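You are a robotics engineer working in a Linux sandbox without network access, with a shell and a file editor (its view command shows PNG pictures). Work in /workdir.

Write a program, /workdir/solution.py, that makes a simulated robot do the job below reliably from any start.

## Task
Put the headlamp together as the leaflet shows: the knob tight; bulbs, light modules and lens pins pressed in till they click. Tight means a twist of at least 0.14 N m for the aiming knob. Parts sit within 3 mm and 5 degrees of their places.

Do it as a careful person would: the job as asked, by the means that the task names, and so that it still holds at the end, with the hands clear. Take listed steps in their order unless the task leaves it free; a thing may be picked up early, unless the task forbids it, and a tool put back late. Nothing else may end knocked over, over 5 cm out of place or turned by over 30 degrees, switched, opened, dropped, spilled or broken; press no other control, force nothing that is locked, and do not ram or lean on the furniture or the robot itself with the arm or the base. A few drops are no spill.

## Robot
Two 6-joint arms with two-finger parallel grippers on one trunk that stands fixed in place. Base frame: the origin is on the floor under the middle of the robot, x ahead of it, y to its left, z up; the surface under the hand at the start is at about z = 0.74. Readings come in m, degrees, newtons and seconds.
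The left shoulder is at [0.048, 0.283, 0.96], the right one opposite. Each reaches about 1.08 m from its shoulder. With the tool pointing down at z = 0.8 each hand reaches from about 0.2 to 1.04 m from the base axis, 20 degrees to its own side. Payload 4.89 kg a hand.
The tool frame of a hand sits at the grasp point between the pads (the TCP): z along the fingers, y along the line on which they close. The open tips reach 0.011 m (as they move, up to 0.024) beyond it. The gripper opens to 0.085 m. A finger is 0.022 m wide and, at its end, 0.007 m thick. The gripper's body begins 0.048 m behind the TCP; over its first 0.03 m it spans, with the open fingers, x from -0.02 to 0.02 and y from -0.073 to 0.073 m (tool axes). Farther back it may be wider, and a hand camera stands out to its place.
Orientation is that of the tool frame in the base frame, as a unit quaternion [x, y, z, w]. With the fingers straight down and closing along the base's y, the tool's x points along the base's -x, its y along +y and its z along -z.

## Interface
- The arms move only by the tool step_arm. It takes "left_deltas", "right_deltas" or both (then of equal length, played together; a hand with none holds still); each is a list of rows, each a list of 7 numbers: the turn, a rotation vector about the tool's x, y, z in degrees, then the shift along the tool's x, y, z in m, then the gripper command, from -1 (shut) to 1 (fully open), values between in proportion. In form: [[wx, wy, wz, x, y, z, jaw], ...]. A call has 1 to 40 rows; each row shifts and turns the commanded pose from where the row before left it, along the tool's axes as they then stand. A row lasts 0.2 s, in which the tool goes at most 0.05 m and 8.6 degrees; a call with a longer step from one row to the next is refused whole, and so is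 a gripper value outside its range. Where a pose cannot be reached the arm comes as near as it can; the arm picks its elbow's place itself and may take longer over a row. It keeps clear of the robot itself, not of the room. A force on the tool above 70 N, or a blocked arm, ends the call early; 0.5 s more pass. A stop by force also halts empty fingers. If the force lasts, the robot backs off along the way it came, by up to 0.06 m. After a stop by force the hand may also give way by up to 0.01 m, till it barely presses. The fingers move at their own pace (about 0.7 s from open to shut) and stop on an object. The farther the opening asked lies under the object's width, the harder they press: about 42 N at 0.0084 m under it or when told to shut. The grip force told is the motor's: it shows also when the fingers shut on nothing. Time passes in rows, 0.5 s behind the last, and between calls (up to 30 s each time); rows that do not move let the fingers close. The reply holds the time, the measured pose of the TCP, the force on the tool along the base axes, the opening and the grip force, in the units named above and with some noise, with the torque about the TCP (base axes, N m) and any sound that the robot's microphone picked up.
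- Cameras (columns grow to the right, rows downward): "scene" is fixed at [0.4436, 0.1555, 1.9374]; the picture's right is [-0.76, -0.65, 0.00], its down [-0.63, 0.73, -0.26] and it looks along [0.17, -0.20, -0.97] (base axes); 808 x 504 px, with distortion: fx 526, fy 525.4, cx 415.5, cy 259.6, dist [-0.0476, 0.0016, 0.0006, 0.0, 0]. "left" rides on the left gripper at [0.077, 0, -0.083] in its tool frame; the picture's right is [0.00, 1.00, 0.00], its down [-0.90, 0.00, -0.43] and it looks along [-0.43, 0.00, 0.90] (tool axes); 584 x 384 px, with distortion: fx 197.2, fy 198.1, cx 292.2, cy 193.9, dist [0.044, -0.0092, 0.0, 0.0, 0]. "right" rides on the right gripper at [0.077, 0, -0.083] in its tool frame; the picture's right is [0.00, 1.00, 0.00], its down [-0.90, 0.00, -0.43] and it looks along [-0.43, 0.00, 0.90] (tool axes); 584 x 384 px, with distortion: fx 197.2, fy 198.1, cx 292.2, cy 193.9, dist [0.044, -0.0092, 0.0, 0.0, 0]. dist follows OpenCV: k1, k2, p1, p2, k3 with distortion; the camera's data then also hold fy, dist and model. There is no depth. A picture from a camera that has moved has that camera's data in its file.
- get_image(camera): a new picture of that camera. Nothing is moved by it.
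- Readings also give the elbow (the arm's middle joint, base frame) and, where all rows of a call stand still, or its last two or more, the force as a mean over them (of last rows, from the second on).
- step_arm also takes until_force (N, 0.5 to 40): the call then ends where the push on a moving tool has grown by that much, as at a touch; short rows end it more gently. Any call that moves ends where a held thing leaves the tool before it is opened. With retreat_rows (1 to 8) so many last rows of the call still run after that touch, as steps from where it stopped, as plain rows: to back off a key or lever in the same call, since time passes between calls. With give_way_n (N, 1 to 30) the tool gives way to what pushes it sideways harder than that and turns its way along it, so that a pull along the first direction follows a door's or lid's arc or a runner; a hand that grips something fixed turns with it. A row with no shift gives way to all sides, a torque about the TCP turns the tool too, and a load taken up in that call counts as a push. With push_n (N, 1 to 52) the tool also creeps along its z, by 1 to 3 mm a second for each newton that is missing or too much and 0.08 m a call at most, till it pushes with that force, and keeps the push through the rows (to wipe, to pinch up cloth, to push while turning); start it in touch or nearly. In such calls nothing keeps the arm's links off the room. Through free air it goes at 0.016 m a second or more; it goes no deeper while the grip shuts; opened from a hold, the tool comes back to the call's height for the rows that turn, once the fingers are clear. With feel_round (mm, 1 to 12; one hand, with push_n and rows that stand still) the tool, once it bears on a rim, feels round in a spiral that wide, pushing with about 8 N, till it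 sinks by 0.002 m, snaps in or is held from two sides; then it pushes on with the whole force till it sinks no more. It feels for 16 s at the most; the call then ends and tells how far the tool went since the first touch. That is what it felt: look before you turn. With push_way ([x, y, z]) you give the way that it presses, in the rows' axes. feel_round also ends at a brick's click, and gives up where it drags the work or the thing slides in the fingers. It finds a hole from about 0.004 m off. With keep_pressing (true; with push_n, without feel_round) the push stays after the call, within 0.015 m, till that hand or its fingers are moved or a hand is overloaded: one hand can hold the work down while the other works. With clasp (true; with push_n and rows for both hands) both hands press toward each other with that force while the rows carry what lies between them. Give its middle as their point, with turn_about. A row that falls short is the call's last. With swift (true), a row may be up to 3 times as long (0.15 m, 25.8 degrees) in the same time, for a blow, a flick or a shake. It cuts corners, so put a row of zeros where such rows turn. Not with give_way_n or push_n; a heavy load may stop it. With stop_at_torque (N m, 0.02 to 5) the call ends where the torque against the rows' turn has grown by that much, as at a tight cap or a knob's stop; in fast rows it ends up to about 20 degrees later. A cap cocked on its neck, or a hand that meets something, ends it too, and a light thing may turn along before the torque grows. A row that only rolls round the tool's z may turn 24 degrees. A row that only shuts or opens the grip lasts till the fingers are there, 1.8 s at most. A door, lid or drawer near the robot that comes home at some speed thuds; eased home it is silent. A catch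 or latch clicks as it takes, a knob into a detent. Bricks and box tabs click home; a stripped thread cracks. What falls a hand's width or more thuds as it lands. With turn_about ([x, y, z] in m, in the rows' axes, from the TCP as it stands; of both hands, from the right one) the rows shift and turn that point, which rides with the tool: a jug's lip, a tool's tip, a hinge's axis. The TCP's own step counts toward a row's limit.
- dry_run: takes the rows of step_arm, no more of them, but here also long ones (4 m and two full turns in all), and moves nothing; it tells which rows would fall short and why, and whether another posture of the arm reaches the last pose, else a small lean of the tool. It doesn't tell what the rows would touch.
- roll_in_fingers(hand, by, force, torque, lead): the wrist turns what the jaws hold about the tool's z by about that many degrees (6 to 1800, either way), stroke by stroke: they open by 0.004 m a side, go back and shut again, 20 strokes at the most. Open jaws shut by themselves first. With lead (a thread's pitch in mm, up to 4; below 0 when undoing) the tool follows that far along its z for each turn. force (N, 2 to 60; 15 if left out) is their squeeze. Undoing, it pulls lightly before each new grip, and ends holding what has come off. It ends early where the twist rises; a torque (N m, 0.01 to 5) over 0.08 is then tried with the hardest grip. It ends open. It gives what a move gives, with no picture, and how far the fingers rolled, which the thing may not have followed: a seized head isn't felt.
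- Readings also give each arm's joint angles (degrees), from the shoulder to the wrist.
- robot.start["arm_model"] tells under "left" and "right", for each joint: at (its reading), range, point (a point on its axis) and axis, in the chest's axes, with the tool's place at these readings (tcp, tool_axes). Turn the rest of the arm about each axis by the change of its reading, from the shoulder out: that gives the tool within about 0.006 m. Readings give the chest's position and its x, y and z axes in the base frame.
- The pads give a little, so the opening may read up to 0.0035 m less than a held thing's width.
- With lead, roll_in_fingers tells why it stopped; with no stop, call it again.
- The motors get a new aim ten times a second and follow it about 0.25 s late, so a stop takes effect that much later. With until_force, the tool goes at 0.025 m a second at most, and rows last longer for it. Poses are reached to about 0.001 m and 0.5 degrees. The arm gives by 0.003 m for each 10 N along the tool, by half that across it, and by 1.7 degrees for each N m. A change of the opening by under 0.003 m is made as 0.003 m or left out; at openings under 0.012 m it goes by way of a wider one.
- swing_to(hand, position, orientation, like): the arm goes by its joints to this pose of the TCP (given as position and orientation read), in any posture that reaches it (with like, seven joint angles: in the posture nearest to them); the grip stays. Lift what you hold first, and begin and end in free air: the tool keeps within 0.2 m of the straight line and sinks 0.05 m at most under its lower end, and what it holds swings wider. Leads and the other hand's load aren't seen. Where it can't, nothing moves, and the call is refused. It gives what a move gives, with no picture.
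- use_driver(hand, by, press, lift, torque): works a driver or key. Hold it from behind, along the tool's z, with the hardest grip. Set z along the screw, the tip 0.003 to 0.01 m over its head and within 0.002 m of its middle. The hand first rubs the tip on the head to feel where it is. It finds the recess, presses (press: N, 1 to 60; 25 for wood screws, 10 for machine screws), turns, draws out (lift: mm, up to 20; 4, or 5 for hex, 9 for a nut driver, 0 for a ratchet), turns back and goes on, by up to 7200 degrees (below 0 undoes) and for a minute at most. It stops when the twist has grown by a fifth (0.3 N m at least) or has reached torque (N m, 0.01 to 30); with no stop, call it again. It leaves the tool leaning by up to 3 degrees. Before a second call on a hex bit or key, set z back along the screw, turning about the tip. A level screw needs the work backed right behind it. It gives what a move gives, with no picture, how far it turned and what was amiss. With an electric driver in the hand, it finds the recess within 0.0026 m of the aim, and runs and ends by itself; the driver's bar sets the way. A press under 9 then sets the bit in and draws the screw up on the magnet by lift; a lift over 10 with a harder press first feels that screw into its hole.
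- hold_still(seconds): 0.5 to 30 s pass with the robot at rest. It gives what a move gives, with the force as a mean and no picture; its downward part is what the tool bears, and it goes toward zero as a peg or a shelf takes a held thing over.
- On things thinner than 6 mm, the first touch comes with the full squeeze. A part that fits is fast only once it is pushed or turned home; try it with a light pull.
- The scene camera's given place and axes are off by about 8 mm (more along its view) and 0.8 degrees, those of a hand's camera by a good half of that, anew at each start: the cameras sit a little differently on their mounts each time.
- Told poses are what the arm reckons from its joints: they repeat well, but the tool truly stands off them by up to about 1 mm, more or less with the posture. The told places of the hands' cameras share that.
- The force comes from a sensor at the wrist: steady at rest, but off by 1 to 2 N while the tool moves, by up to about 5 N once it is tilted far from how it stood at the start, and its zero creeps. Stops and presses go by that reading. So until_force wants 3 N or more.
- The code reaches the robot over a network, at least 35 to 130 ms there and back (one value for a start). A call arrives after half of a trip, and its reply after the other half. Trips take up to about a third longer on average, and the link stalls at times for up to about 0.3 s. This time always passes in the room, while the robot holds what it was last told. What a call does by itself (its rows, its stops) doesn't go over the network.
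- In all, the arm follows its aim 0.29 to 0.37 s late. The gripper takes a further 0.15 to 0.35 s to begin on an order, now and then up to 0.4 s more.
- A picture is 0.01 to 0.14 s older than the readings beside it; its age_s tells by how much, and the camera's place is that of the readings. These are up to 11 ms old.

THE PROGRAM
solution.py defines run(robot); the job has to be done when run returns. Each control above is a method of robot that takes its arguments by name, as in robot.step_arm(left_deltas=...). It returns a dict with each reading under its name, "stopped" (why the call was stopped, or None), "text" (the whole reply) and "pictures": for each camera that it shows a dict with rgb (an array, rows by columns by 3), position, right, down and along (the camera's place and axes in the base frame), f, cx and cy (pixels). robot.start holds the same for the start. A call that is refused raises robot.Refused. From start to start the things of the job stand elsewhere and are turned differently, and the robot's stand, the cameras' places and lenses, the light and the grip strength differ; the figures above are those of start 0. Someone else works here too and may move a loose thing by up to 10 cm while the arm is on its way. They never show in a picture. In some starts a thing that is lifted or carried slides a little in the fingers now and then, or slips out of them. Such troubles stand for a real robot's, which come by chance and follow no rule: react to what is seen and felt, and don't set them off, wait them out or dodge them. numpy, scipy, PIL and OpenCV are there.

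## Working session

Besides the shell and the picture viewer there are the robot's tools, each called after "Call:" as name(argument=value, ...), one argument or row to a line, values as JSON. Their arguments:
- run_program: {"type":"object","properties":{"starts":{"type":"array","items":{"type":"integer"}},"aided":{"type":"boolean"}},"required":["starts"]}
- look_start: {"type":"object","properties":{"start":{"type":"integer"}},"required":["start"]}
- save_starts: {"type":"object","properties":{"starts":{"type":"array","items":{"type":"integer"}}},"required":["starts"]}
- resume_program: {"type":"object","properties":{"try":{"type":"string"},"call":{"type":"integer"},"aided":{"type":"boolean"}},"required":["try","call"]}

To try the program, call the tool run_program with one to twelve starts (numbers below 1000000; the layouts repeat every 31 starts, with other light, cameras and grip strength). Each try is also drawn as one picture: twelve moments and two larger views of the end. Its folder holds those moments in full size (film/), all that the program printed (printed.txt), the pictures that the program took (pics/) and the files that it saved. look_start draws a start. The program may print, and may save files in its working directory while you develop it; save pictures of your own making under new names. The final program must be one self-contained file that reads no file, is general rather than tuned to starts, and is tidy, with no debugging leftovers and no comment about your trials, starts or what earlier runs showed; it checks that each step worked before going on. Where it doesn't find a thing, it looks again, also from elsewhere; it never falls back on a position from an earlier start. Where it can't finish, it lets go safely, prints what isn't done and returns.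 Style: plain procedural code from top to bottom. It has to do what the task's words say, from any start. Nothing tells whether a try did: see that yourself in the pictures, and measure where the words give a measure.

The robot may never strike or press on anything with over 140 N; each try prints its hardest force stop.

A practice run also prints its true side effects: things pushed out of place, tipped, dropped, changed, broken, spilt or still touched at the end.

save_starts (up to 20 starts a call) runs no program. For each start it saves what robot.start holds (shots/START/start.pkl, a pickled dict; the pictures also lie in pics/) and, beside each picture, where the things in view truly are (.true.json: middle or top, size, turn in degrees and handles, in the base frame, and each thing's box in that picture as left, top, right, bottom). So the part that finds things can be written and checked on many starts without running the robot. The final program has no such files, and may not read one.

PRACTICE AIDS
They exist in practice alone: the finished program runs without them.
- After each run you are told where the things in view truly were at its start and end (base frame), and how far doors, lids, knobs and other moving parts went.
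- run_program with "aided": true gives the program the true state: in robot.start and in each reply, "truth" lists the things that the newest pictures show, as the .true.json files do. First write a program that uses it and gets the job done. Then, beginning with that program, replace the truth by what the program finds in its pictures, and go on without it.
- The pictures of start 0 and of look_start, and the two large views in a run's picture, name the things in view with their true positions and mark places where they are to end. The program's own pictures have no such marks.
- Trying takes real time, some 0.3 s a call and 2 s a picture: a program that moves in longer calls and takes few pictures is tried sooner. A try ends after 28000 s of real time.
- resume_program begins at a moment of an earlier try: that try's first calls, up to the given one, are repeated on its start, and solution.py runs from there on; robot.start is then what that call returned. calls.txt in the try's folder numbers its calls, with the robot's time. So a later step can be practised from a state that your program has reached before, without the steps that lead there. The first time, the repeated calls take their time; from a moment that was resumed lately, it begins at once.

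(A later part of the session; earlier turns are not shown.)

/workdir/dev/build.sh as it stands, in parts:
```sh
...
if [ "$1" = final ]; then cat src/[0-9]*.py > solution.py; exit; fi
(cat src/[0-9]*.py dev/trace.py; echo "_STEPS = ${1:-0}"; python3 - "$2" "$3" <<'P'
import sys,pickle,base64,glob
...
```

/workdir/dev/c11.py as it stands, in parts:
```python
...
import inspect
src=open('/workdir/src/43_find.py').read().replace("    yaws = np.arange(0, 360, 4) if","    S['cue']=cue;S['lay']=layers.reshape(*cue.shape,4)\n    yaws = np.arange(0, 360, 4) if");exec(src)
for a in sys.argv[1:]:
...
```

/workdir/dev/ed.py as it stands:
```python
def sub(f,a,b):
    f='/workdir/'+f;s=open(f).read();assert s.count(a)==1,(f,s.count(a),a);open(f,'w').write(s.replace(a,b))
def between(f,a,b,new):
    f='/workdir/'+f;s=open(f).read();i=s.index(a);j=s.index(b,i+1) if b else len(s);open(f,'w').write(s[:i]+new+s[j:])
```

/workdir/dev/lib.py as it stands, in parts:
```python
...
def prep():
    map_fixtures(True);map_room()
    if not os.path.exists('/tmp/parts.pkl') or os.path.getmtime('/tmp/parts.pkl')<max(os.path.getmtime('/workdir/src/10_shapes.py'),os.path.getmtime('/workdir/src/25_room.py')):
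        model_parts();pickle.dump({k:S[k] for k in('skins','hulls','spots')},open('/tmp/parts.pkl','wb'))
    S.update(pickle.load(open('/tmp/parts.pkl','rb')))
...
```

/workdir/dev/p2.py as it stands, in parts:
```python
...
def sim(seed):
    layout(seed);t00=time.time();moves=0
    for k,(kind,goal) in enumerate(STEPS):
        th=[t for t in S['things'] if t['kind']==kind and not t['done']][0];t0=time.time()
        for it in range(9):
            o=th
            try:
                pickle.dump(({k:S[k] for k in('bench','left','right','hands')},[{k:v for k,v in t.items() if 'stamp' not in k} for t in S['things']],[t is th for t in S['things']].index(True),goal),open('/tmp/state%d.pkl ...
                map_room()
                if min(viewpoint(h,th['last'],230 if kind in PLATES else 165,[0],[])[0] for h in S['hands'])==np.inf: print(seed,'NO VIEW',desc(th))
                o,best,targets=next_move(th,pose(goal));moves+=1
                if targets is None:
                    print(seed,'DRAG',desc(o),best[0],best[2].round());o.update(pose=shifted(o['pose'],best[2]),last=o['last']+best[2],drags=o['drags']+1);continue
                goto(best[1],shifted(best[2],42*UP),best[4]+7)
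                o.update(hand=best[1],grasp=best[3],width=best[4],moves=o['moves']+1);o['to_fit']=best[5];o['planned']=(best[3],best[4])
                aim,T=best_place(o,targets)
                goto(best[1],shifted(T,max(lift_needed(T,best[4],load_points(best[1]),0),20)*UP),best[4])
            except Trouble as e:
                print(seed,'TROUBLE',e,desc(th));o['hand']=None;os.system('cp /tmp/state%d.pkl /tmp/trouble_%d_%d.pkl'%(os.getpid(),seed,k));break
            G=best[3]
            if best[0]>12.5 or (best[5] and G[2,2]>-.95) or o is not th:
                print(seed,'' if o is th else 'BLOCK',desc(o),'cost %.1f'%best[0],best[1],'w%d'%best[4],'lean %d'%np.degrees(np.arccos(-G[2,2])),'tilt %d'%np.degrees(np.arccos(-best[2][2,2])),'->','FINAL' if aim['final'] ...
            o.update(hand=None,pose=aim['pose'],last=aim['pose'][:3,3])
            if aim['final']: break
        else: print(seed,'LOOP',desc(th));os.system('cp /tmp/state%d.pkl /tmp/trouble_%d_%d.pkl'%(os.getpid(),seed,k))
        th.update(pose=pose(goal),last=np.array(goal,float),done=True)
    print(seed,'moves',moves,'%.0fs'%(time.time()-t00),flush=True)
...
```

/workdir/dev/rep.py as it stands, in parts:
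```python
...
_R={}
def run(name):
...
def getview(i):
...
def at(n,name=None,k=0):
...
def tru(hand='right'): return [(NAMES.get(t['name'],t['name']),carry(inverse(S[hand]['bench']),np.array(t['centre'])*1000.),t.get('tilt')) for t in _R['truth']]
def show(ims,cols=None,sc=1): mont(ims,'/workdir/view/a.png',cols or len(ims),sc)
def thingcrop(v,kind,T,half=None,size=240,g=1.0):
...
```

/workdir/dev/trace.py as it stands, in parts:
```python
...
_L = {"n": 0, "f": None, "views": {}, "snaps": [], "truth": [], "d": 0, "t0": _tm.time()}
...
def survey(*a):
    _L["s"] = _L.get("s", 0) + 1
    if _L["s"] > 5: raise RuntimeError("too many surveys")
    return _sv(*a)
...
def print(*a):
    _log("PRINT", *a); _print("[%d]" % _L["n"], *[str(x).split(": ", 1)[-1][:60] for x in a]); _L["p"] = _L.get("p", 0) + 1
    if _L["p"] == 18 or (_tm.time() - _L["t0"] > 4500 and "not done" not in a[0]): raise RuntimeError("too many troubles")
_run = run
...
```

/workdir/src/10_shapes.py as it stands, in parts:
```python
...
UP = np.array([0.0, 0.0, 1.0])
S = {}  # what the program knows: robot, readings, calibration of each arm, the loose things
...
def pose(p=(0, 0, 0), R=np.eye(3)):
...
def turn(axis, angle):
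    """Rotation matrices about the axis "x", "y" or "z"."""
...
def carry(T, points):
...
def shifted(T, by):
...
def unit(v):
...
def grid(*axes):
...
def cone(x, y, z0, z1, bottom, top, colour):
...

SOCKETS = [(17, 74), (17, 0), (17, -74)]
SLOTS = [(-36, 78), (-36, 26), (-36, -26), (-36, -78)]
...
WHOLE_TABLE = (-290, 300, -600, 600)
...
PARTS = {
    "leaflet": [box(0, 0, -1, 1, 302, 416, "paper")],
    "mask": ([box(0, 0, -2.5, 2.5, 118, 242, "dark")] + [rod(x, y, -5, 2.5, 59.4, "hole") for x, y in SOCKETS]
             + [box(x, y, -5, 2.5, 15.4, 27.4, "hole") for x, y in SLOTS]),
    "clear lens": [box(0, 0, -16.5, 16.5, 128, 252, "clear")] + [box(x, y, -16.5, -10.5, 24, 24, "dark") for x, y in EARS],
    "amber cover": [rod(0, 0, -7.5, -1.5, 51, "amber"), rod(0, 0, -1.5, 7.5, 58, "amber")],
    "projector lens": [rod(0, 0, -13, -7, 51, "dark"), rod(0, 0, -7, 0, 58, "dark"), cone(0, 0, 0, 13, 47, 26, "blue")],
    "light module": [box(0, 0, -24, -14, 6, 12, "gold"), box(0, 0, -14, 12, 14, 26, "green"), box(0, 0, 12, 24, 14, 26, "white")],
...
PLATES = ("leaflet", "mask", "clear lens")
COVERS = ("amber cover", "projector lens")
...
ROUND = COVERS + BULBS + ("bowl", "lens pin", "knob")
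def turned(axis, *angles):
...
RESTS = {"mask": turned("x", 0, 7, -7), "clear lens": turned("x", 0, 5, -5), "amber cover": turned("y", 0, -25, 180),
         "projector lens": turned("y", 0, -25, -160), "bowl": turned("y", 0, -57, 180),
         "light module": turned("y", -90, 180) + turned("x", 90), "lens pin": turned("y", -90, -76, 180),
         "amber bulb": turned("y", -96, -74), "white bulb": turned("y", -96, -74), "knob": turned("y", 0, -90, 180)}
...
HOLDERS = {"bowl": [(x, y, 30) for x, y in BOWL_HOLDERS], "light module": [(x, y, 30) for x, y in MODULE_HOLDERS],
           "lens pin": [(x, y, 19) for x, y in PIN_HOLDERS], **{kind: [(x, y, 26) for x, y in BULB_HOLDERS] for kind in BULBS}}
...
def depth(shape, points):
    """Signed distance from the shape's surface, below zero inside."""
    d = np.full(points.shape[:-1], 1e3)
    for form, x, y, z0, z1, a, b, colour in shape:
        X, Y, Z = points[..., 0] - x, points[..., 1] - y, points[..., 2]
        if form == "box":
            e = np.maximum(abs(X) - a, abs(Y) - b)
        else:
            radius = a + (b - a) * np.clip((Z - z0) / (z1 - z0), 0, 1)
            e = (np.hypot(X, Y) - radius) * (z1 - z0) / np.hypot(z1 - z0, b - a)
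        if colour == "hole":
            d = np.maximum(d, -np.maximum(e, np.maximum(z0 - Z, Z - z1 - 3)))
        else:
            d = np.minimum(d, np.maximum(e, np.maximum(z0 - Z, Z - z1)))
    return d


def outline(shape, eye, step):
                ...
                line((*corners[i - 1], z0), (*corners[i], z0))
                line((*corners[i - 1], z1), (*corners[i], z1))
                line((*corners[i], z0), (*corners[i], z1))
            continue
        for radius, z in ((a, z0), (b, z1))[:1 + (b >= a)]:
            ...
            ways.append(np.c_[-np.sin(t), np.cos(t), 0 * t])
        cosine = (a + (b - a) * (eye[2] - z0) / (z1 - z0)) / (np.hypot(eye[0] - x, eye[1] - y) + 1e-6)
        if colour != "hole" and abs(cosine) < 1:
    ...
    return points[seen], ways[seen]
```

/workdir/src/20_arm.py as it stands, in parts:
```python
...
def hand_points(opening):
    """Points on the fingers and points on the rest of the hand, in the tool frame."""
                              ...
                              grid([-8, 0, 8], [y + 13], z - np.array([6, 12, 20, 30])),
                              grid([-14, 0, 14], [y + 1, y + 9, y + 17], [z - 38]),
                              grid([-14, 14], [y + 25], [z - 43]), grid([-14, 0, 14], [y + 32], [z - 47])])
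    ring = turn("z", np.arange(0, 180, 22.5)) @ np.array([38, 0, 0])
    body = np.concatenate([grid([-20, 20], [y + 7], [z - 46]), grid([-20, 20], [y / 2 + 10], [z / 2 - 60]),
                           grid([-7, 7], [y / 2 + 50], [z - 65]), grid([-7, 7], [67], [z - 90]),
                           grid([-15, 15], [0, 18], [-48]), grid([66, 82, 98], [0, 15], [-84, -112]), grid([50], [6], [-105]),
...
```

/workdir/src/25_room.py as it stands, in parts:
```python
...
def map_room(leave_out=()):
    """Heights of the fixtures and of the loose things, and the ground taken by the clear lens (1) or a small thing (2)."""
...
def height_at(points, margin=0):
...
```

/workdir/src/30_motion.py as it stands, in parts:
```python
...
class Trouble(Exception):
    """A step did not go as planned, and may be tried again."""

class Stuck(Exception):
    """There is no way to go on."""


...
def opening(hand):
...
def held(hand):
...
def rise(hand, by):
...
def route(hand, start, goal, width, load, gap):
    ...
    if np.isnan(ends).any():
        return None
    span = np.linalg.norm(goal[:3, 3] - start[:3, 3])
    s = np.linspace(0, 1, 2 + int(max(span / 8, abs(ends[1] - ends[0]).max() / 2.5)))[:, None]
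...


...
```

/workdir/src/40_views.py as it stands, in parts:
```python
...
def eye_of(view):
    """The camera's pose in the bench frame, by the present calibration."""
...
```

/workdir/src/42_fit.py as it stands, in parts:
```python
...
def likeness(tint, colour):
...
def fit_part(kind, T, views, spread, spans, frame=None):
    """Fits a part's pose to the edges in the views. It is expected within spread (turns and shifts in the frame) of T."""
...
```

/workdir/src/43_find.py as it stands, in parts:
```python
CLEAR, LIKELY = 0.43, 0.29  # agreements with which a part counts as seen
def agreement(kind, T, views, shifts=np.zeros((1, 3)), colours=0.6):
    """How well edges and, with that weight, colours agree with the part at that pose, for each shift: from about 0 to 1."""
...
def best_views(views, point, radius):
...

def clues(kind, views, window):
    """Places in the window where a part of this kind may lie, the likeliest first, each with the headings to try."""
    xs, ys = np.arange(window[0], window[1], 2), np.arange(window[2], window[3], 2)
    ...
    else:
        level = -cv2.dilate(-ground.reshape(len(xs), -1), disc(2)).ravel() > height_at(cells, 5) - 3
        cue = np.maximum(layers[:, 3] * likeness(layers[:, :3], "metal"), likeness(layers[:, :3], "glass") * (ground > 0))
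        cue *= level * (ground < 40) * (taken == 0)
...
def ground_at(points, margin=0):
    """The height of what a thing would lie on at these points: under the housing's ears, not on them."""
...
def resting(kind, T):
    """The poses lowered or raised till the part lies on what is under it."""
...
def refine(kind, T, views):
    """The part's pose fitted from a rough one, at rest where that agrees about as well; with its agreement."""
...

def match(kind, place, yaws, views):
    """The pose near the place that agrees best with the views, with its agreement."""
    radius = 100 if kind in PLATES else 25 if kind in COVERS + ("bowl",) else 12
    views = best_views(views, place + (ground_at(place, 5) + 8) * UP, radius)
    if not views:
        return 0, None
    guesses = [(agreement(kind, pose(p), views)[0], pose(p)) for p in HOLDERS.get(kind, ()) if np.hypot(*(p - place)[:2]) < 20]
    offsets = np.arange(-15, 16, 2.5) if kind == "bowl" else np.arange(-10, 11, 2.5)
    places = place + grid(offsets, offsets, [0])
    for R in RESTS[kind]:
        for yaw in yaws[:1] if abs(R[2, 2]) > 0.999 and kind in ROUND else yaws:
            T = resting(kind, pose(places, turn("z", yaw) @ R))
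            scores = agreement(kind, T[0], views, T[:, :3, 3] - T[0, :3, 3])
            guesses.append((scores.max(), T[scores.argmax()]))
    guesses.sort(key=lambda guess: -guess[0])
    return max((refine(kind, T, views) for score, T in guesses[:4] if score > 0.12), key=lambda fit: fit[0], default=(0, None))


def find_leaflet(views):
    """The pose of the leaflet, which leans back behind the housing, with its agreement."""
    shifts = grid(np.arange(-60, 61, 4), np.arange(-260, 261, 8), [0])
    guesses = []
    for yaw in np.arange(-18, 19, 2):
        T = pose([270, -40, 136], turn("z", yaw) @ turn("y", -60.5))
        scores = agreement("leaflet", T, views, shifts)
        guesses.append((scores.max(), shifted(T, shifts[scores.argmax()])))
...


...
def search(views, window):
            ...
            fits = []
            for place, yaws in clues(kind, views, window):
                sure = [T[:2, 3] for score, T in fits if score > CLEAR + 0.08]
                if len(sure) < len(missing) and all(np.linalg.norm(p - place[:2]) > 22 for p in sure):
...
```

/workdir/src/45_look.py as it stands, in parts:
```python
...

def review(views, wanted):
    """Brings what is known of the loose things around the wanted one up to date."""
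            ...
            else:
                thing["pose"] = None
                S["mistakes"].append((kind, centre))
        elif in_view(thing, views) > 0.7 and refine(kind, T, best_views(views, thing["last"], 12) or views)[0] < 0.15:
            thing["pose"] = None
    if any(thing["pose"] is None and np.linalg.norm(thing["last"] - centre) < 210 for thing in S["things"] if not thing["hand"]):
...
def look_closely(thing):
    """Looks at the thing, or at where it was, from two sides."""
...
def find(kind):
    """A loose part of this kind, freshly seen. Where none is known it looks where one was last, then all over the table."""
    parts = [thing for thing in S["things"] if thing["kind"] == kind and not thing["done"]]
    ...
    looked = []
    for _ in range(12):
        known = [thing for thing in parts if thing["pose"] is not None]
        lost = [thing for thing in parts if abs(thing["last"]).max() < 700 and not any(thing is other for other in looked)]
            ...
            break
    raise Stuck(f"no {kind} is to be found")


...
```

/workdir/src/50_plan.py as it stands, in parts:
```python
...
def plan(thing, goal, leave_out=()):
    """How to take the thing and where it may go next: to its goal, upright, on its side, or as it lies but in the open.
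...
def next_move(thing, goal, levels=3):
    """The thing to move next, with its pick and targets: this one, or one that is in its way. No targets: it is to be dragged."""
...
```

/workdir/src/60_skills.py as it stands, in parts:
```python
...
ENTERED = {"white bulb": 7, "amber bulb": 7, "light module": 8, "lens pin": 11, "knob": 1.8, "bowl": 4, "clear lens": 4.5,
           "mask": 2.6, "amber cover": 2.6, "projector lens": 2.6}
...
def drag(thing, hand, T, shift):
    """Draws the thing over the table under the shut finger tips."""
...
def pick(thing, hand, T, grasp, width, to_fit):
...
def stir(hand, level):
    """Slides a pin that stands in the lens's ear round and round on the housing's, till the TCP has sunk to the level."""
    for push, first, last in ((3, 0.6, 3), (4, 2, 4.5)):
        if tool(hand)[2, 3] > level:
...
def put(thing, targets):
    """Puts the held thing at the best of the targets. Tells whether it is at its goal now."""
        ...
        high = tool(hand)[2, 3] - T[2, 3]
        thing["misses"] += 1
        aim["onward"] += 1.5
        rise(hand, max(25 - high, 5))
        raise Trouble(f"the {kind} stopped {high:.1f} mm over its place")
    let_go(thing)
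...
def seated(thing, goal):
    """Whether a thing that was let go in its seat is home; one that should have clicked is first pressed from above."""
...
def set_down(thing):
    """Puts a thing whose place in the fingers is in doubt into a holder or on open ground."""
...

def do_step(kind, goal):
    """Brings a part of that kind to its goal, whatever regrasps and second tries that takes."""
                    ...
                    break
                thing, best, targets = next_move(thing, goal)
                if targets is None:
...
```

View /workdir/view/a.png

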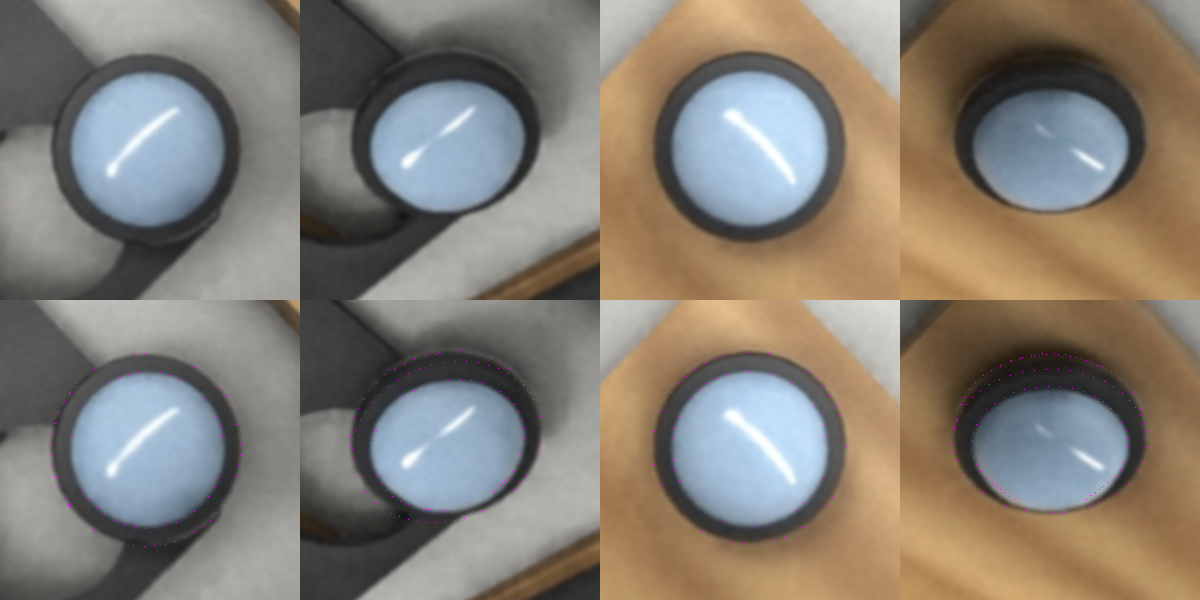

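```bash
cd /workdir; cat > /tmp/e3.py <<'E'
exec(open('/workdir/dev/ed.py').read())
sub('src/10_shapes.py','''SOCKETS = [(17, 74)''','''def dome(x, y, z0, z1, diameter, colour):
    return "dome", x, y, z0, z1, diameter / 2, diameter / 2, colour


SOCKETS = [(17, 74)''')
sub('src/10_shapes.py','cone(0, 0, 0, 13, 47, 26, "blue")','dome(0, 0, 0, 13, 47, "blue")')
sub('src/10_shapes.py','''            e = np.maximum(abs(X) - a, abs(Y) - b)
''','''            e = np.maximum(abs(X) - a, abs(Y) - b)
        elif form == "dome":
            e = np.hypot(np.hypot(X, Y) * (z1 - z0) / a, Z - z0) - (z1 - z0)
''')
sub('src/10_shapes.py','''        cosine = (a + (b - a)''','''        if form == "dome":
            size = np.array([a, a, z1 - z0])
            toward = (eye - [x, y, z0]) / size
            u, near = unit(np.cross(toward, UP + 1e-3)), 1 / (toward @ toward)
            ring = turn("z", np.linspace(0, 360, int(5 * a / step), endpoint=False))[:, :2, :2] @ np.array([u, np.cross(unit(toward), u)])
            points.append([x, y, z0] + size * (near * toward + np.sqrt(max(1 - near, 0)) * ring[:, 0]))
            ways.append(unit(size * ring[:, 1]))
            continue
        cosine = (a + (b - a)''')
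E
python3 /tmp/e3.py; cat > /tmp/a.py <<'E'
exec(open('/workdir/dev/rep.py').read())
cases=[]
for r in ('020_start9','020_start3','019_start24','018_start14','018_start6','020_start6'):
    sn=run(r)
    for s in sn:
        if s['name']=='next_move' and s['state']['things'][s['args'][0][1]]['kind']=='projector lens':
            th=at(s['n'],'next_move',[x for x in sn if x['n']==s['n'] and x['name']=='next_move'].index(s) if 0 else 0)[0]
            th=[t for t in S['things'] if t['kind']=='projector lens'][0]
            if not th['views']: continue
            h=th['views'][0]['hand'];tr=[t for t in tru(h) if t[0]=='projector lens'][0]
            map_room([th]);out=[]
            for z0,z1,d in ((0,13,47),(-1,13,47),(0,13,46),(0,12,46.5),(1,13,46.5)):
                PARTS['projector lens'][2]=dome(0,0,z0,z1,d,'blue')
                T=fit_part('projector lens',th['pose'],th['views'],[8,8,12,4,4,3],(3,2,1.5,1.5))
                out.append('%.0f %.1f s%.2f'%(np.degrees(np.arccos(T[2,2])),T[2,3]-tr[1][2],agreement('projector lens',T,th['views'],colours=0)[0]))
            print(r,s['n'],'true',tr[2],'old %.0f'%np.degrees(np.arccos(th['pose'][2,2])),out)
E
python3 /tmp/a.py
cat > /tmp/b.py <<'E'
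exec(open('/workdir/dev/rep.py').read())
for r,n,high,w in (('020_start9',811,13.5,25.8),('020_start3',178,3.7,21)):
    run(r);a=at(n,'pick');th,hand,T=a[:3];map_room([th]);T=shifted(T,high*UP)
    for pts,name in zip(hand_points(w),('fingers','body')):
        W=carry(T,pts)
        for m in (0,2,5,14):
            g=W[:,2]-height_at(W,m);i=g.argmin();print(r,name,m,'%.1f'%g[i],W[i].round(),pts[i].round())
    print([(t['kind'],t['last'].round()) for t in S['things'] if np.linalg.norm(t['last']-th['last'])<110])
E
python3 /tmp/b.py
```

```text
020_start9 523 true 9 old 15 ['9 -0.6 s0.84', '11 0.2 s0.78', '12 0.3 s0.82', '11 0.1 s0.82', '10 -1.0 s0.81']
020_start9 544 true 11 old 17 ['8 -0.8 s0.85', '8 -0.0 s0.81', '10 -0.2 s0.83', '9 -0.4 s0.83', '11 -1.2 s0.85']
020_start9 575 true 0 old 0 ['4 0.3 s0.85', '1 0.0 s0.78', '2 0.5 s0.83', '3 0.4 s0.84', '2 -0.2 s0.83']
020_start3 506 true 31 old 32 ['32 -1.3 s0.86', '32 -1.2 s0.85', '32 -0.7 s0.82', '32 -0.8 s0.84', '31 -1.4 s0.81']
020_start3 527 true 0 old 0 ['4 -0.5 s0.91', '3 -0.2 s0.88', '2 0.0 s0.91', '3 -0.3 s0.91', '3 -0.7 s0.91']
019_start24 641 true 0 old 5 ['5 0.4 s0.85', '5 0.7 s0.82', '4 0.8 s0.86', '5 0.5 s0.85', '5 0.3 s0.85']
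018_start14 497 true 25 old 25 ['28 0.1 s0.79', '27 0.3 s0.75', '27 0.4 s0.78', '27 0.4 s0.78', '26 -0.2 s0.76']
018_start6 560 true 0 old 0 ['4 -0.5 s0.71', '1 -1.6 s0.65', '3 0.5 s0.69', '4 0.2 s0.70', '3 -0.3 s0.71']
020_start6 41 true 0 old 0 ['3 -0.5 s0.77', '4 -0.7 s0.73', '4 1.4 s0.70', '4 0.8 s0.69', '2 -0.7 s0.76']
020_start9 fingers 0 16.4 [ -76. -155.   16.] [-11.  20.  24.]
020_start9 fingers 2 16.4 [ -76. -155.   16.] [-11.  20.  24.]
020_start9 fingers 5 -32.5 [ -69. -127.   61.] [-14.  45. -23.]
020_start9 fingers 14 -36.4 [ -68. -134.   57.] [-14.  38. -19.]
020_start9 body 0 38.1 [  -7. -136.  108.] [-56.  18. -83.]
020_start9 body 2 38.1 [  -7. -136.  108.] [-56.  18. -83.]
020_start9 body 5 38.1 [  -7. -136.  108.] [-56.  18. -83.]
020_start9 body 14 -13.3 [ -74. -116.   80.] [ -7.  56. -41.]
[('knob', array([   0., -147.,   60.])), ('light module', array([-36., -78.,  50.])), ('lens pin', array([ -59., -171.,    8.])), ('lens pin', array([ -87., -115.,    8.]))]
020_start3 fingers 0 6.3 [-48. 133.  14.] [  8. -24.  18.]
020_start3 fingers 2 -10.1 [-59. 124.  57.] [-14. -36. -19.]
020_start3 fingers 5 -10.1 [-59. 124.  57.] [-14. -36. -19.]
020_start3 fingers 14 -55.8 [-41. 136.  11.] [  6. -18.  24.]
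020_start3 body 0 19.0 [-156.  222.   37.] [ 98.  15. -84.]
020_start3 body 2 19.0 [-156.  222.   37.] [ 98.  15. -84.]
020_start3 body 5 19.0 [-156.  222.   37.] [ 98.  15. -84.]
020_start3 body 14 19.0 [-156.  222.   37.] [ 98.  15. -84.]
[('white bulb', array([17., 74., 36.])), ('amber bulb', array([-46., 158.,   8.]))]
```

```bash
cd /workdir; cat > /tmp/a.py <<'E'
exec(open('/workdir/dev/rep.py').read())
sn=run('020_start22')
a=at(34,'do_step')
V=[getview(k) for k in sorted(k for k in _R['views'] if k[0]) if k[0]<35]
p=np.array([-209,-38,25.]);vs=best_views(V,p,12);print([v['id'] for v in vs],[eye_of(v)[:3,3].round() for v in vs])
sh=grid(np.arange(-16,17,2),np.arange(-16,17,2),np.arange(-10,20,2))
res=[]
for R in (np.eye(3),turn('y',180)):
    T=pose(p,R);sc=agreement('knob',T,vs,sh);T=shifted(T,sh[sc.argmax()]);s,T2=refine('knob',T,vs);print(sc.max(),T[:3,3],s,T2[:3,3],T2[:3,2],resting('knob',T)[:3,3]);res.append(T2)
show([thingcrop(v,'knob',T,size=200) for T in res for v in vs])
E
python3 /tmp/a.py
```

```text
[(14, 'right'), (34, 'right'), (29, 'left')] [array([-201.,   -8.,  239.]), array([ -6.,  20., 200.]), array([ -6.,  30., 205.])]
0.2574861647749706 [-211.  -38.   27.] 0.29114108984612974 [-210.75  -38.19   27.19] [0.08 0.12 0.99] [-211.    -38.     39.58]
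0.15803587897044724 [-211.  -38.   27.] 0.18038798529997435 [-210.69  -38.34   26.87] [-0.07 -0.15 -0.99] [-211.    -38.     40.31]
```

View /workdir/view/a.png

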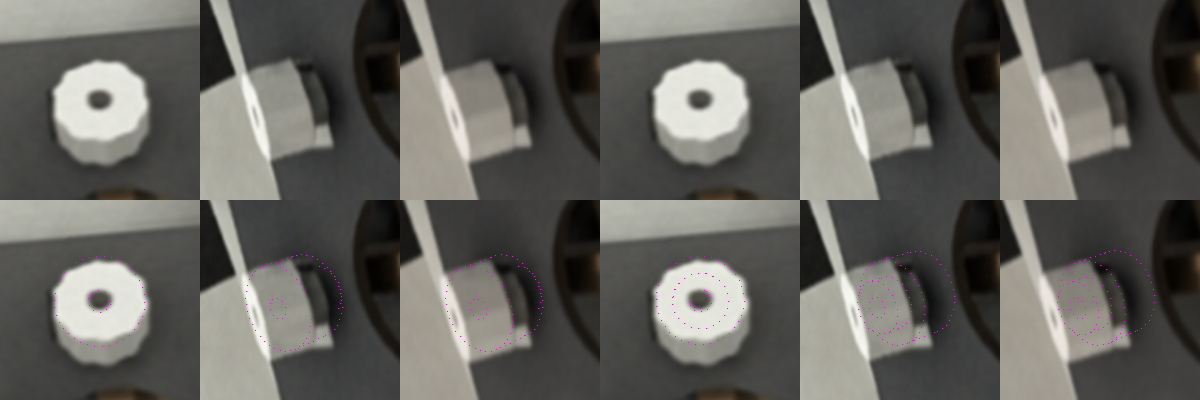

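```bash
cd /workdir; cat > /tmp/e4.py <<'E'
exec(open('/workdir/dev/ed.py').read())
sub('src/10_shapes.py','dome(0, 0, 0, 13, 47, "blue")','dome(0, 0, 0, 13, 46.5, "blue")')
sub('src/60_skills.py','((3, 0.6, 3), (4, 2, 4.5))','((8, 2, 6), (11, 3, 8))')
sub('src/20_arm.py','''                              grid([-14, 0, 14], [y + 1, y + 9, y + 17], [z - 38]),
                              grid([-14, 14], [y + 25], [z - 43]), grid([-14, 0, 14], [y + 32], [z - 47])])''',
'''                              grid([-15, -5, 5, 15], [y + 1, y + 9, y + 18], [z - 38]),
                              grid([-16, 0, 16], [y + 26], [z - 43]), grid([-16, -5, 5, 16], [y + 34], [z - 47])])''')
sub('src/20_arm.py','''grid([-7, 7], [y / 2 + 50], [z - 65]),''','''grid([-12, 0, 12], [0.75 * y + 40], [z - 56]), grid([-7, 7], [y / 2 + 50], [z - 65]),
                          ''')
between('src/43_find.py','def match(','def find_leaflet','''def match(kind, place, yaws, views):
    """The pose near the place that agrees best with the views, with its agreement. On uneven ground the part may lean anyhow."""
    radius = 100 if kind in PLATES else 25 if kind in COVERS + ("bowl",) else 12
    views = best_views(views, place + (ground_at(place, 5) + 8) * UP, radius)
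    if not views:
        return 0, None
    guesses = [(agreement(kind, pose(p), views)[0], pose(p)) for p in HOLDERS.get(kind, ()) if np.hypot(*(p - place)[:2]) < 20]
    offsets = np.arange(-15, 16, 2.5) if kind == "bowl" else np.arange(-10, 11, 2.5)
    places = place + grid(offsets, offsets, [0])
    uneven = kind not in PLATES and np.ptp(ground_at(places, 8) - ground_at(places)) > 2
    leaning = [R @ roll for R in turned("y", -22, -45, -68, -112, -135, -158) for roll in turned("z", 0, 90)[:1 + (kind not in ROUND)]]
    best = (0, None)
    for rests, sinks, price in ((RESTS[kind], [0], 0), (leaning * int(uneven), [0, -5], 0.04)):
        for R in rests * int(best[0] < 0.55):
            for yaw in yaws[:1] if abs(R[2, 2]) > 0.999 and kind in ROUND else yaws:
                T = shifted(resting(kind, pose(places, turn("z", yaw) @ R)), np.outer(sinks, UP)[:, None]).reshape(-1, 4, 4)
                scores = agreement(kind, T[0], views, T[:, :3, 3] - T[0, :3, 3])
                guesses.append((scores.max(), T[scores.argmax()]))
        guesses.sort(key=lambda guess: -guess[0])
        fits = [refine(kind, T, views) for score, T in guesses[:4] if score > 0.12]
        best, guesses = max([best] + [(score - price, T) for score, T in fits], key=lambda fit: fit[0]), []
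    return best


''')
sub('src/43_find.py','''def clues(kind, views, window):
    """Places in the window where a part of this kind may lie, the likeliest first, each with the headings to try."""''',
'''def clues(kind, views, window, on_top):
    """Places in the window where a part of this kind may lie, the likeliest first, each with the headings to try.

    A colourless part is sought on level ground, or with on_top as something pale on whatever stands there.
    """''')
sub('src/43_find.py','''    else:
        level = -cv2.dilate''','''    elif on_top:
        cue = np.maximum(likeness(layers[:, :3], "glass"), likeness(layers[:, :3], "white")) * (ground > 0) * (ground < 75) * (taken == 0)
    else:
        level = -cv2.dilate''')
sub('src/43_find.py','''            for place, yaws in clues(kind, views, window):
''','''            places = clues(kind, views, window, on_top=False)
            if least == LIKELY and kind in ("bowl", "white bulb", "knob"):
                places += clues(kind, views, window, on_top=True)
            for place, yaws in places:
''')
E
python3 /tmp/e4.py; sed -n 60,72p src/20_arm.py; cat > /tmp/a.py <<'E'
exec(open('/workdir/dev/rep.py').read())
sn=run('020_start22')
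a=at(34,'do_step')
V=[getview(k) for k in sorted(k for k in _R['views'] if k[0]) if k[0]<35]
for top in (0,1):
  for pl,y in clues('knob',V,WHOLE_TABLE,top):
    t=time.time();s,T=match('knob',pl,y,V);print(pl, '%.2f'%s,'%.1fs'%(time.time()-t),'' if T is None else (T[:3,3].round(),T[:3,2].round(2)))
E
python3 /tmp/a.py
```

```text
    fingers = np.concatenate([grid([-11, -5.5, 0, 5.5, 11], [y, y + 3.5, y + 7], [z]),
                              grid([-11, 11], [y, y + 7], z - np.array([4, 8, 13, 19, 27, 36])),
                              grid([-8, 0, 8], [y + 13], z - np.array([6, 12, 20, 30])),
                              grid([-15, -5, 5, 15], [y + 1, y + 9, y + 18], [z - 38]),
                              grid([-16, 0, 16], [y + 26], [z - 43]), grid([-16, -5, 5, 16], [y + 34], [z - 47])])
    ring = turn("z", np.arange(0, 180, 22.5)) @ np.array([38, 0, 0])
    body = np.concatenate([grid([-20, 20], [y + 7], [z - 46]), grid([-20, 20], [y / 2 + 10], [z / 2 - 60]),
                           grid([-12, 0, 12], [0.75 * y + 40], [z - 56]), grid([-7, 7], [y / 2 + 50], [z - 65]),
                           grid([-7, 7], [67], [z - 90]),
                           grid([-15, 15], [0, 18], [-48]), grid([66, 82, 98], [0, 15], [-84, -112]), grid([50], [6], [-105]),
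                           grid([-56, -35], [0, 18], [-83, -120])] + [ring + [0, 0, level] for level in (-98, -125, -155)])
    return [np.concatenate([points, points * [1, -1, 1]]) for points in (fingers, body)]

[84. -8.  0.] 0.00 0.7s 
[84. 40.  0.] 0.00 0.8s 
[84. 18.  0.] 0.00 0.8s 
[ 84. -24.   0.] 0.00 0.7s 
[ 84. -40.   0.] 0.00 0.7s 
[ 16. 578.   0.] 0.00 0.1s 
[-18. 414.   0.] 0.07 0.5s (array([-25., 423.,  42.]), array([-0.9 , -0.27,  0.34]))
[ 42. 578.   0.] 0.00 0.1s 
[-34. -92.   0.] 0.00 0.1s 
[ 226. -312.    0.] 0.00 0.7s 
[-20. 448.   0.] 0.00 0.7s 
[ 242. -314.    0.] 0.16 0.5s (array([ 231., -318.,    9.]), array([0.08, 0.81, 0.59]))
[-86.  70.   0.] 0.00 0.8s 
[-204.  -36.    0.] 0.54 0.9s (array([-205.,  -37.,   38.]), array([-0.49,  0.09,  0.87]))
[-88. -70.   0.] 0.00 0.8s 
[-220.  -36.    0.] 0.41 1.1s (array([-212.,  -38.,   32.]), array([-0.49,  0.09,  0.87]))
[ -54. -116.    0.] 0.19 0.8s (array([ -62., -107.,   73.]), array([-0.93, -0.01,  0.37]))
[-60. -18.   0.] 0.13 0.8s (array([-54., -26.,  77.]), array([-0.94, -0.  ,  0.34]))
[-60. -94.   0.] 0.00 0.7s 
[-60.  -2.   0.] 0.20 0.8s (array([-54.,  -2.,  79.]), array([-0.94,  0.  ,  0.33]))
[-60.  14.   0.] 0.39 0.8s (array([-73.,  20.,  45.]), array([-0.93, -0.  ,  0.36]))
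[-60. -34.   0.] 0.09 0.7s (array([-55., -27.,  75.]), array([-0.92, -0.  ,  0.38]))
[-60.  30.   0.] 0.36 0.8s (array([-73.,  23.,  46.]), array([-0.93, -0.  ,  0.36]))
[60. 12.  0.] 0.00 0.8s 
```

```bash
cd /workdir; cat > /tmp/e5.py <<'E'
exec(open('/workdir/dev/ed.py').read())
sub('src/43_find.py','[0, -5], 0.04)','[0, -5], 0.07)')
sub('src/45_look.py','''    """A loose part of this kind, freshly seen. Where none is known it looks where one was last, then all over the table."""''',
'''    """A loose part of this kind, freshly seen, or None. Where none is known it looks where one was last, then everywhere."""''')
sub('src/45_look.py','''    for _ in range(12):
        known''','''    for _ in range(16):
        known''')
sub('src/45_look.py','''    raise Stuck(f"no {kind} is to be found")
''','''    return None
''')
sub('src/45_look.py','''            else:
                thing["pose"] = None
                S["mistakes"].append((kind, centre))
''','''            else:
                forget(thing)
''')
sub('src/45_look.py','''def review(views, wanted):''','''def forget(thing):
    """Takes it as a mistake that the thing was seen where it was."""
    S["mistakes"].append((thing["kind"], thing["last"]))
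    thing.update(pose=None, failed=[])


def review(views, wanted):''')
between('src/60_skills.py','def do_step(',None,'''def uncover(kind):
    """Plans to move a plate away, under which a part that is not to be found may lie."""
    for plate in S["things"]:
        if plate["kind"] in PLATES and plate["pose"] is not None and not plate["done"] and not plate["moves"]:
            look_closely(plate)
            for thing in S["things"]:
                if thing["kind"] == kind and thing["pose"] is None:
                    thing["last"] = plate["last"]
            if plate["pose"] is not None:
                return next_move(plate, None)
    raise Stuck(f"no {kind} is to be found")


def do_step(kind, goal):
    """Brings a part of that kind to its goal, whatever regrasps and second tries that takes."""
    targets = []
    for _ in range(30):
        thing = held("left") or held("right")
        try:
            if thing is None:
                thing, S["clicked"] = find(kind), False
                off = thing["last"] - goal[:3, 3] if thing and kind != "knob" else np.full(3, np.inf)
                if np.hypot(*off[:2]) < 2.5 and off[2] < ENTERED[kind] and seated(thing, goal):
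                    break
                thing, best, targets = next_move(thing, goal) if thing else uncover(kind)
                if targets is None:
                    drag(thing, *best)
                    continue
                pick(thing, *best[1:])
            if thing["misses"] > 1 or abs(opening(thing["hand"]) - thing["width"]) > 2.5:
                set_down(thing)
            elif put(thing, targets):
                break
        except Trouble as trouble:
            print(f"{kind}: {trouble}")
            if thing:
                thing.update(failures=thing["failures"] + 1, fresh=False, misses=thing["misses"] + (1 if isinstance(trouble, Miss) else 2))
                if thing["failures"] > 12:
                    raise Stuck(f"the {thing['kind']} has failed too often")
                if not thing["hand"] and thing["score"] < CLEAR and len(thing["failed"]) > 1:
                    forget(thing)
    else:
        raise Stuck(f"the {kind} does not get to its place")
    thing.update(pose=goal, last=goal[:3, 3], done=True)


''')
sub('src/60_skills.py','''        thing["misses"] += 1
        aim["onward"] += 1.5
        rise(hand, max(25 - high, 5))
        raise Trouble(''','''        aim["onward"] += 1.5
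        rise(hand, max(25 - high, 5))
        raise Miss(''')
sub('src/30_motion.py','''class Stuck(''','''class Miss(Trouble):
    """A held thing did not go into its place."""


class Stuck(''')
sub('dev/trace.py','if _L["p"] == 18 or (_tm.time() - _L["t0"] > 4500','if _L["p"] == 22 or (_tm.time() - _L["t0"] > 4800')
sub('dev/trace.py','if _L["s"] > 5','if _L["s"] > 7')
E
python3 /tmp/e5.py; bash dev/build.sh; (OMP_NUM_THREADS=1 python3 dev/p2.py 0 1 2 4 7 8 10 11 12 13 15 16 17 18 19 > /tmp/p2a.txt 2>&1 & OMP_NUM_THREADS=1 python3 dev/p2.py 20 21 22 23 25 26 27 28 29 30 5 6 9 14 3 > /tmp/p2b.txt 2>&1; wait); cat /tmp/p2a.txt /tmp/p2b.txt | grep -v "moves\| cost " | cut -c1-150; cat /tmp/p2a.txt /tmp/p2b.txt | grep moves | awk '{printf "%s:%s ",$1,$3}'
```

```text
built
2 DRAG white bulb [ 79. 249.   8.] t96 y-72 left [ 21. -21.   0.]
4 DRAG amber bulb [ -2. 149.   8.] t96 y-27 left [120.   0.   0.]
7 DRAG white bulb [-229.  231.    8.] t96 y111 left [-20.   0.   0.]
12 DRAG light module [ -87. -126.    7.] t90 y100 left [-37. -15.   0.]
13 DRAG white bulb [-230.  274.    8.] t96 y112 left [-20.   0.   0.]
13 DRAG light module [-94. -32.   7.] t90 y83 right [ 0. 20.  0.]
16 DRAG white bulb [-226.  270.    8.] t96 y-81 left [-21. -21.   0.]
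16 DRAG light module [ -87. -109.    7.] t90 y98 left [-21. -51.   0.]
18 DRAG white bulb [-101.  108.    8.] t96 y101 left [ 8. 18.  0.]
21 DRAG light module [ -40. -181.    7.] t90 y170 left [-55.   0.   0.]
21 DRAG lens pin [-239. -308.    8.] t90 y109 left [-15.   0.   0.]
25 DRAG white bulb [ 78. 348.   8.] t96 y-103 left [30.  0.  0.]
27 DRAG white bulb [ 84. 372.   8.] t96 y-79 left [15.  0.  0.]
27 DRAG white bulb [-228.  191.    8.] t96 y64 left [-21.  21.   0.]
27 TROUBLE the lens pin cannot be taken where it lies lens pin [-79. -31.   8.] t90 y-94
28 DRAG white bulb [ 29. 143.   8.] t96 y-12 left [90.  0.  0.]
29 DRAG lens pin [103. -46.   7.] t76 y120 left [37. 15.  0.]
30 DRAG lens pin [-203. -422.    8.] t90 y-150 left [ 11. -28.   0.]
30 DRAG lens pin [ -12. -382.    8.] t90 y-157 left [-11. -28.   0.]
5 DRAG light module [-85.  -7.   7.] t90 y93 left [-8. 18.  0.]
14 DRAG light module [ -89. -116.    7.] t90 y-110 left [-15. -37.   0.]
14 DRAG lens pin [  88. -115.    8.] t90 y66 right [55.  0.  0.]
14 DRAG lens pin [110. -73.   7.] t76 y-108 right [ 37. -15.   0.]
3 DRAG light module [ -43. -142.   15.] t90 y169 left [-37. -15.   0.]
3 DRAG lens pin [-88.  -9.   7.] t76 y-114 left [-28.  11.   0.]
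0:36 1:39 2:37 4:40 7:37 8:38 10:37 11:35 12:35 13:40 15:36 16:40 17:34 18:41 19:40 20:36 21:39 22:40 23:35 25:39 26:37 27:33 28:39 29:37 30:36 5:38 6:36 9:38 14:39 3:37 
```

```bash
cd /workdir; cat > /tmp/e6.py <<'E'
exec(open('/workdir/dev/ed.py').read())
sub('src/60_skills.py','''def do_step(kind, goal):''','''def cramped_pin(lens, goal):
    """A pin that is better moved now, since it would be hard to take with the lens at its goal; or None."""
    now, lens["pose"] = lens["pose"], goal
    pins = [thing for thing in S["things"] if thing["kind"] == "lens pin" and thing["pose"] is not None
            and abs(thing["last"][:2] / [130, 190]).max() < 1 and thing["moves"] + thing["failures"] == 0]
    pin = next((pin for pin in pins if plan(pin, None)[0][0] > 13), None)
    lens["pose"] = now
    return pin


def choose_move(thing, kind, goal):
    """The next move toward the goal: of the thing, of what hides it, or of what it would hem in."""
    if thing is None:
        return uncover(kind)
    pin = cramped_pin(thing, goal) if kind == "clear lens" else None
    if pin:
        look_closely(pin)
        with contextlib.suppress(Trouble):
            if pin["pose"] is not None:
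                return next_move(pin, None)
    return next_move(thing, goal)


def do_step(kind, goal):''')
sub('src/60_skills.py','next_move(thing, goal) if thing else uncover(kind)','choose_move(thing, kind, goal)')
sub('dev/p2.py','o,best,targets=next_move(th,pose(goal))','o,best,targets=choose_move(th,kind,pose(goal))')
E
python3 /tmp/e6.py; bash dev/build.sh; (OMP_NUM_THREADS=1 python3 dev/p2.py 27 14 > /tmp/p2a.txt 2>&1 & OMP_NUM_THREADS=1 python3 dev/p2.py 3 24 > /tmp/p2b.txt 2>&1; wait); cat /tmp/p2a.txt /tmp/p2b.txt | cut -c1-170
```

```text
built
27 DRAG white bulb [ 84. 372.   8.] t96 y-79 left [15.  0.  0.]
27 DRAG white bulb [-228.  191.    8.] t96 y64 left [-21.  21.   0.]
27  amber bulb [-101.  167.    8.] t96 y-13 cost 13.7 left w39 lean 90 tilt 6 -> [ 55. 515.   8.] 
27 DRAG lens pin [-79. -31.   8.] t90 y-94 left [-65.  27.   0.]
27 moves 37 29s
14 DRAG light module [ -89. -116.    7.] t90 y-110 left [-15. -37.   0.]
14 DRAG lens pin [  88. -115.    8.] t90 y66 right [ 28. -28.   0.]
14 DRAG lens pin [110. -73.   7.] t76 y-108 right [15. 37.  0.]
14  lens pin [98. -4. 16.] t180 y-146 cost 16.2 right w16 lean 180 tilt 0 -> [-170.  -95.   16.] 
14  lens pin [-170.  -95.   16.] t180 y-146 cost 12.8 left w6 lean 150 tilt 29 -> [-170.  260.   26.] 
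14 moves 40 52s
3 DRAG light module [ -43. -142.   15.] t90 y169 left [-37. -15.   0.]
3 BLOCK lens pin [-88.  -9.   7.] t76 y-114 cost 3.6 left w16 lean 75 tilt 19 -> [-175.   95.    8.] for clear lens [  75. -327.   27.] t0 y0
3 moves 37 33s
24  white bulb [-20. 144.   8.] t96 y9 cost 12.7 right w39 lean 90 tilt 7 -> [-170.  315.   26.] 
24 BLOCK lens pin [-87.  26.   8.] t90 y71 cost 5.2 right w6 lean 90 tilt 19 -> [-170.  130.    8.] for clear lens [  51. -378.   27.] t0 y0
24 moves 37 28s
```

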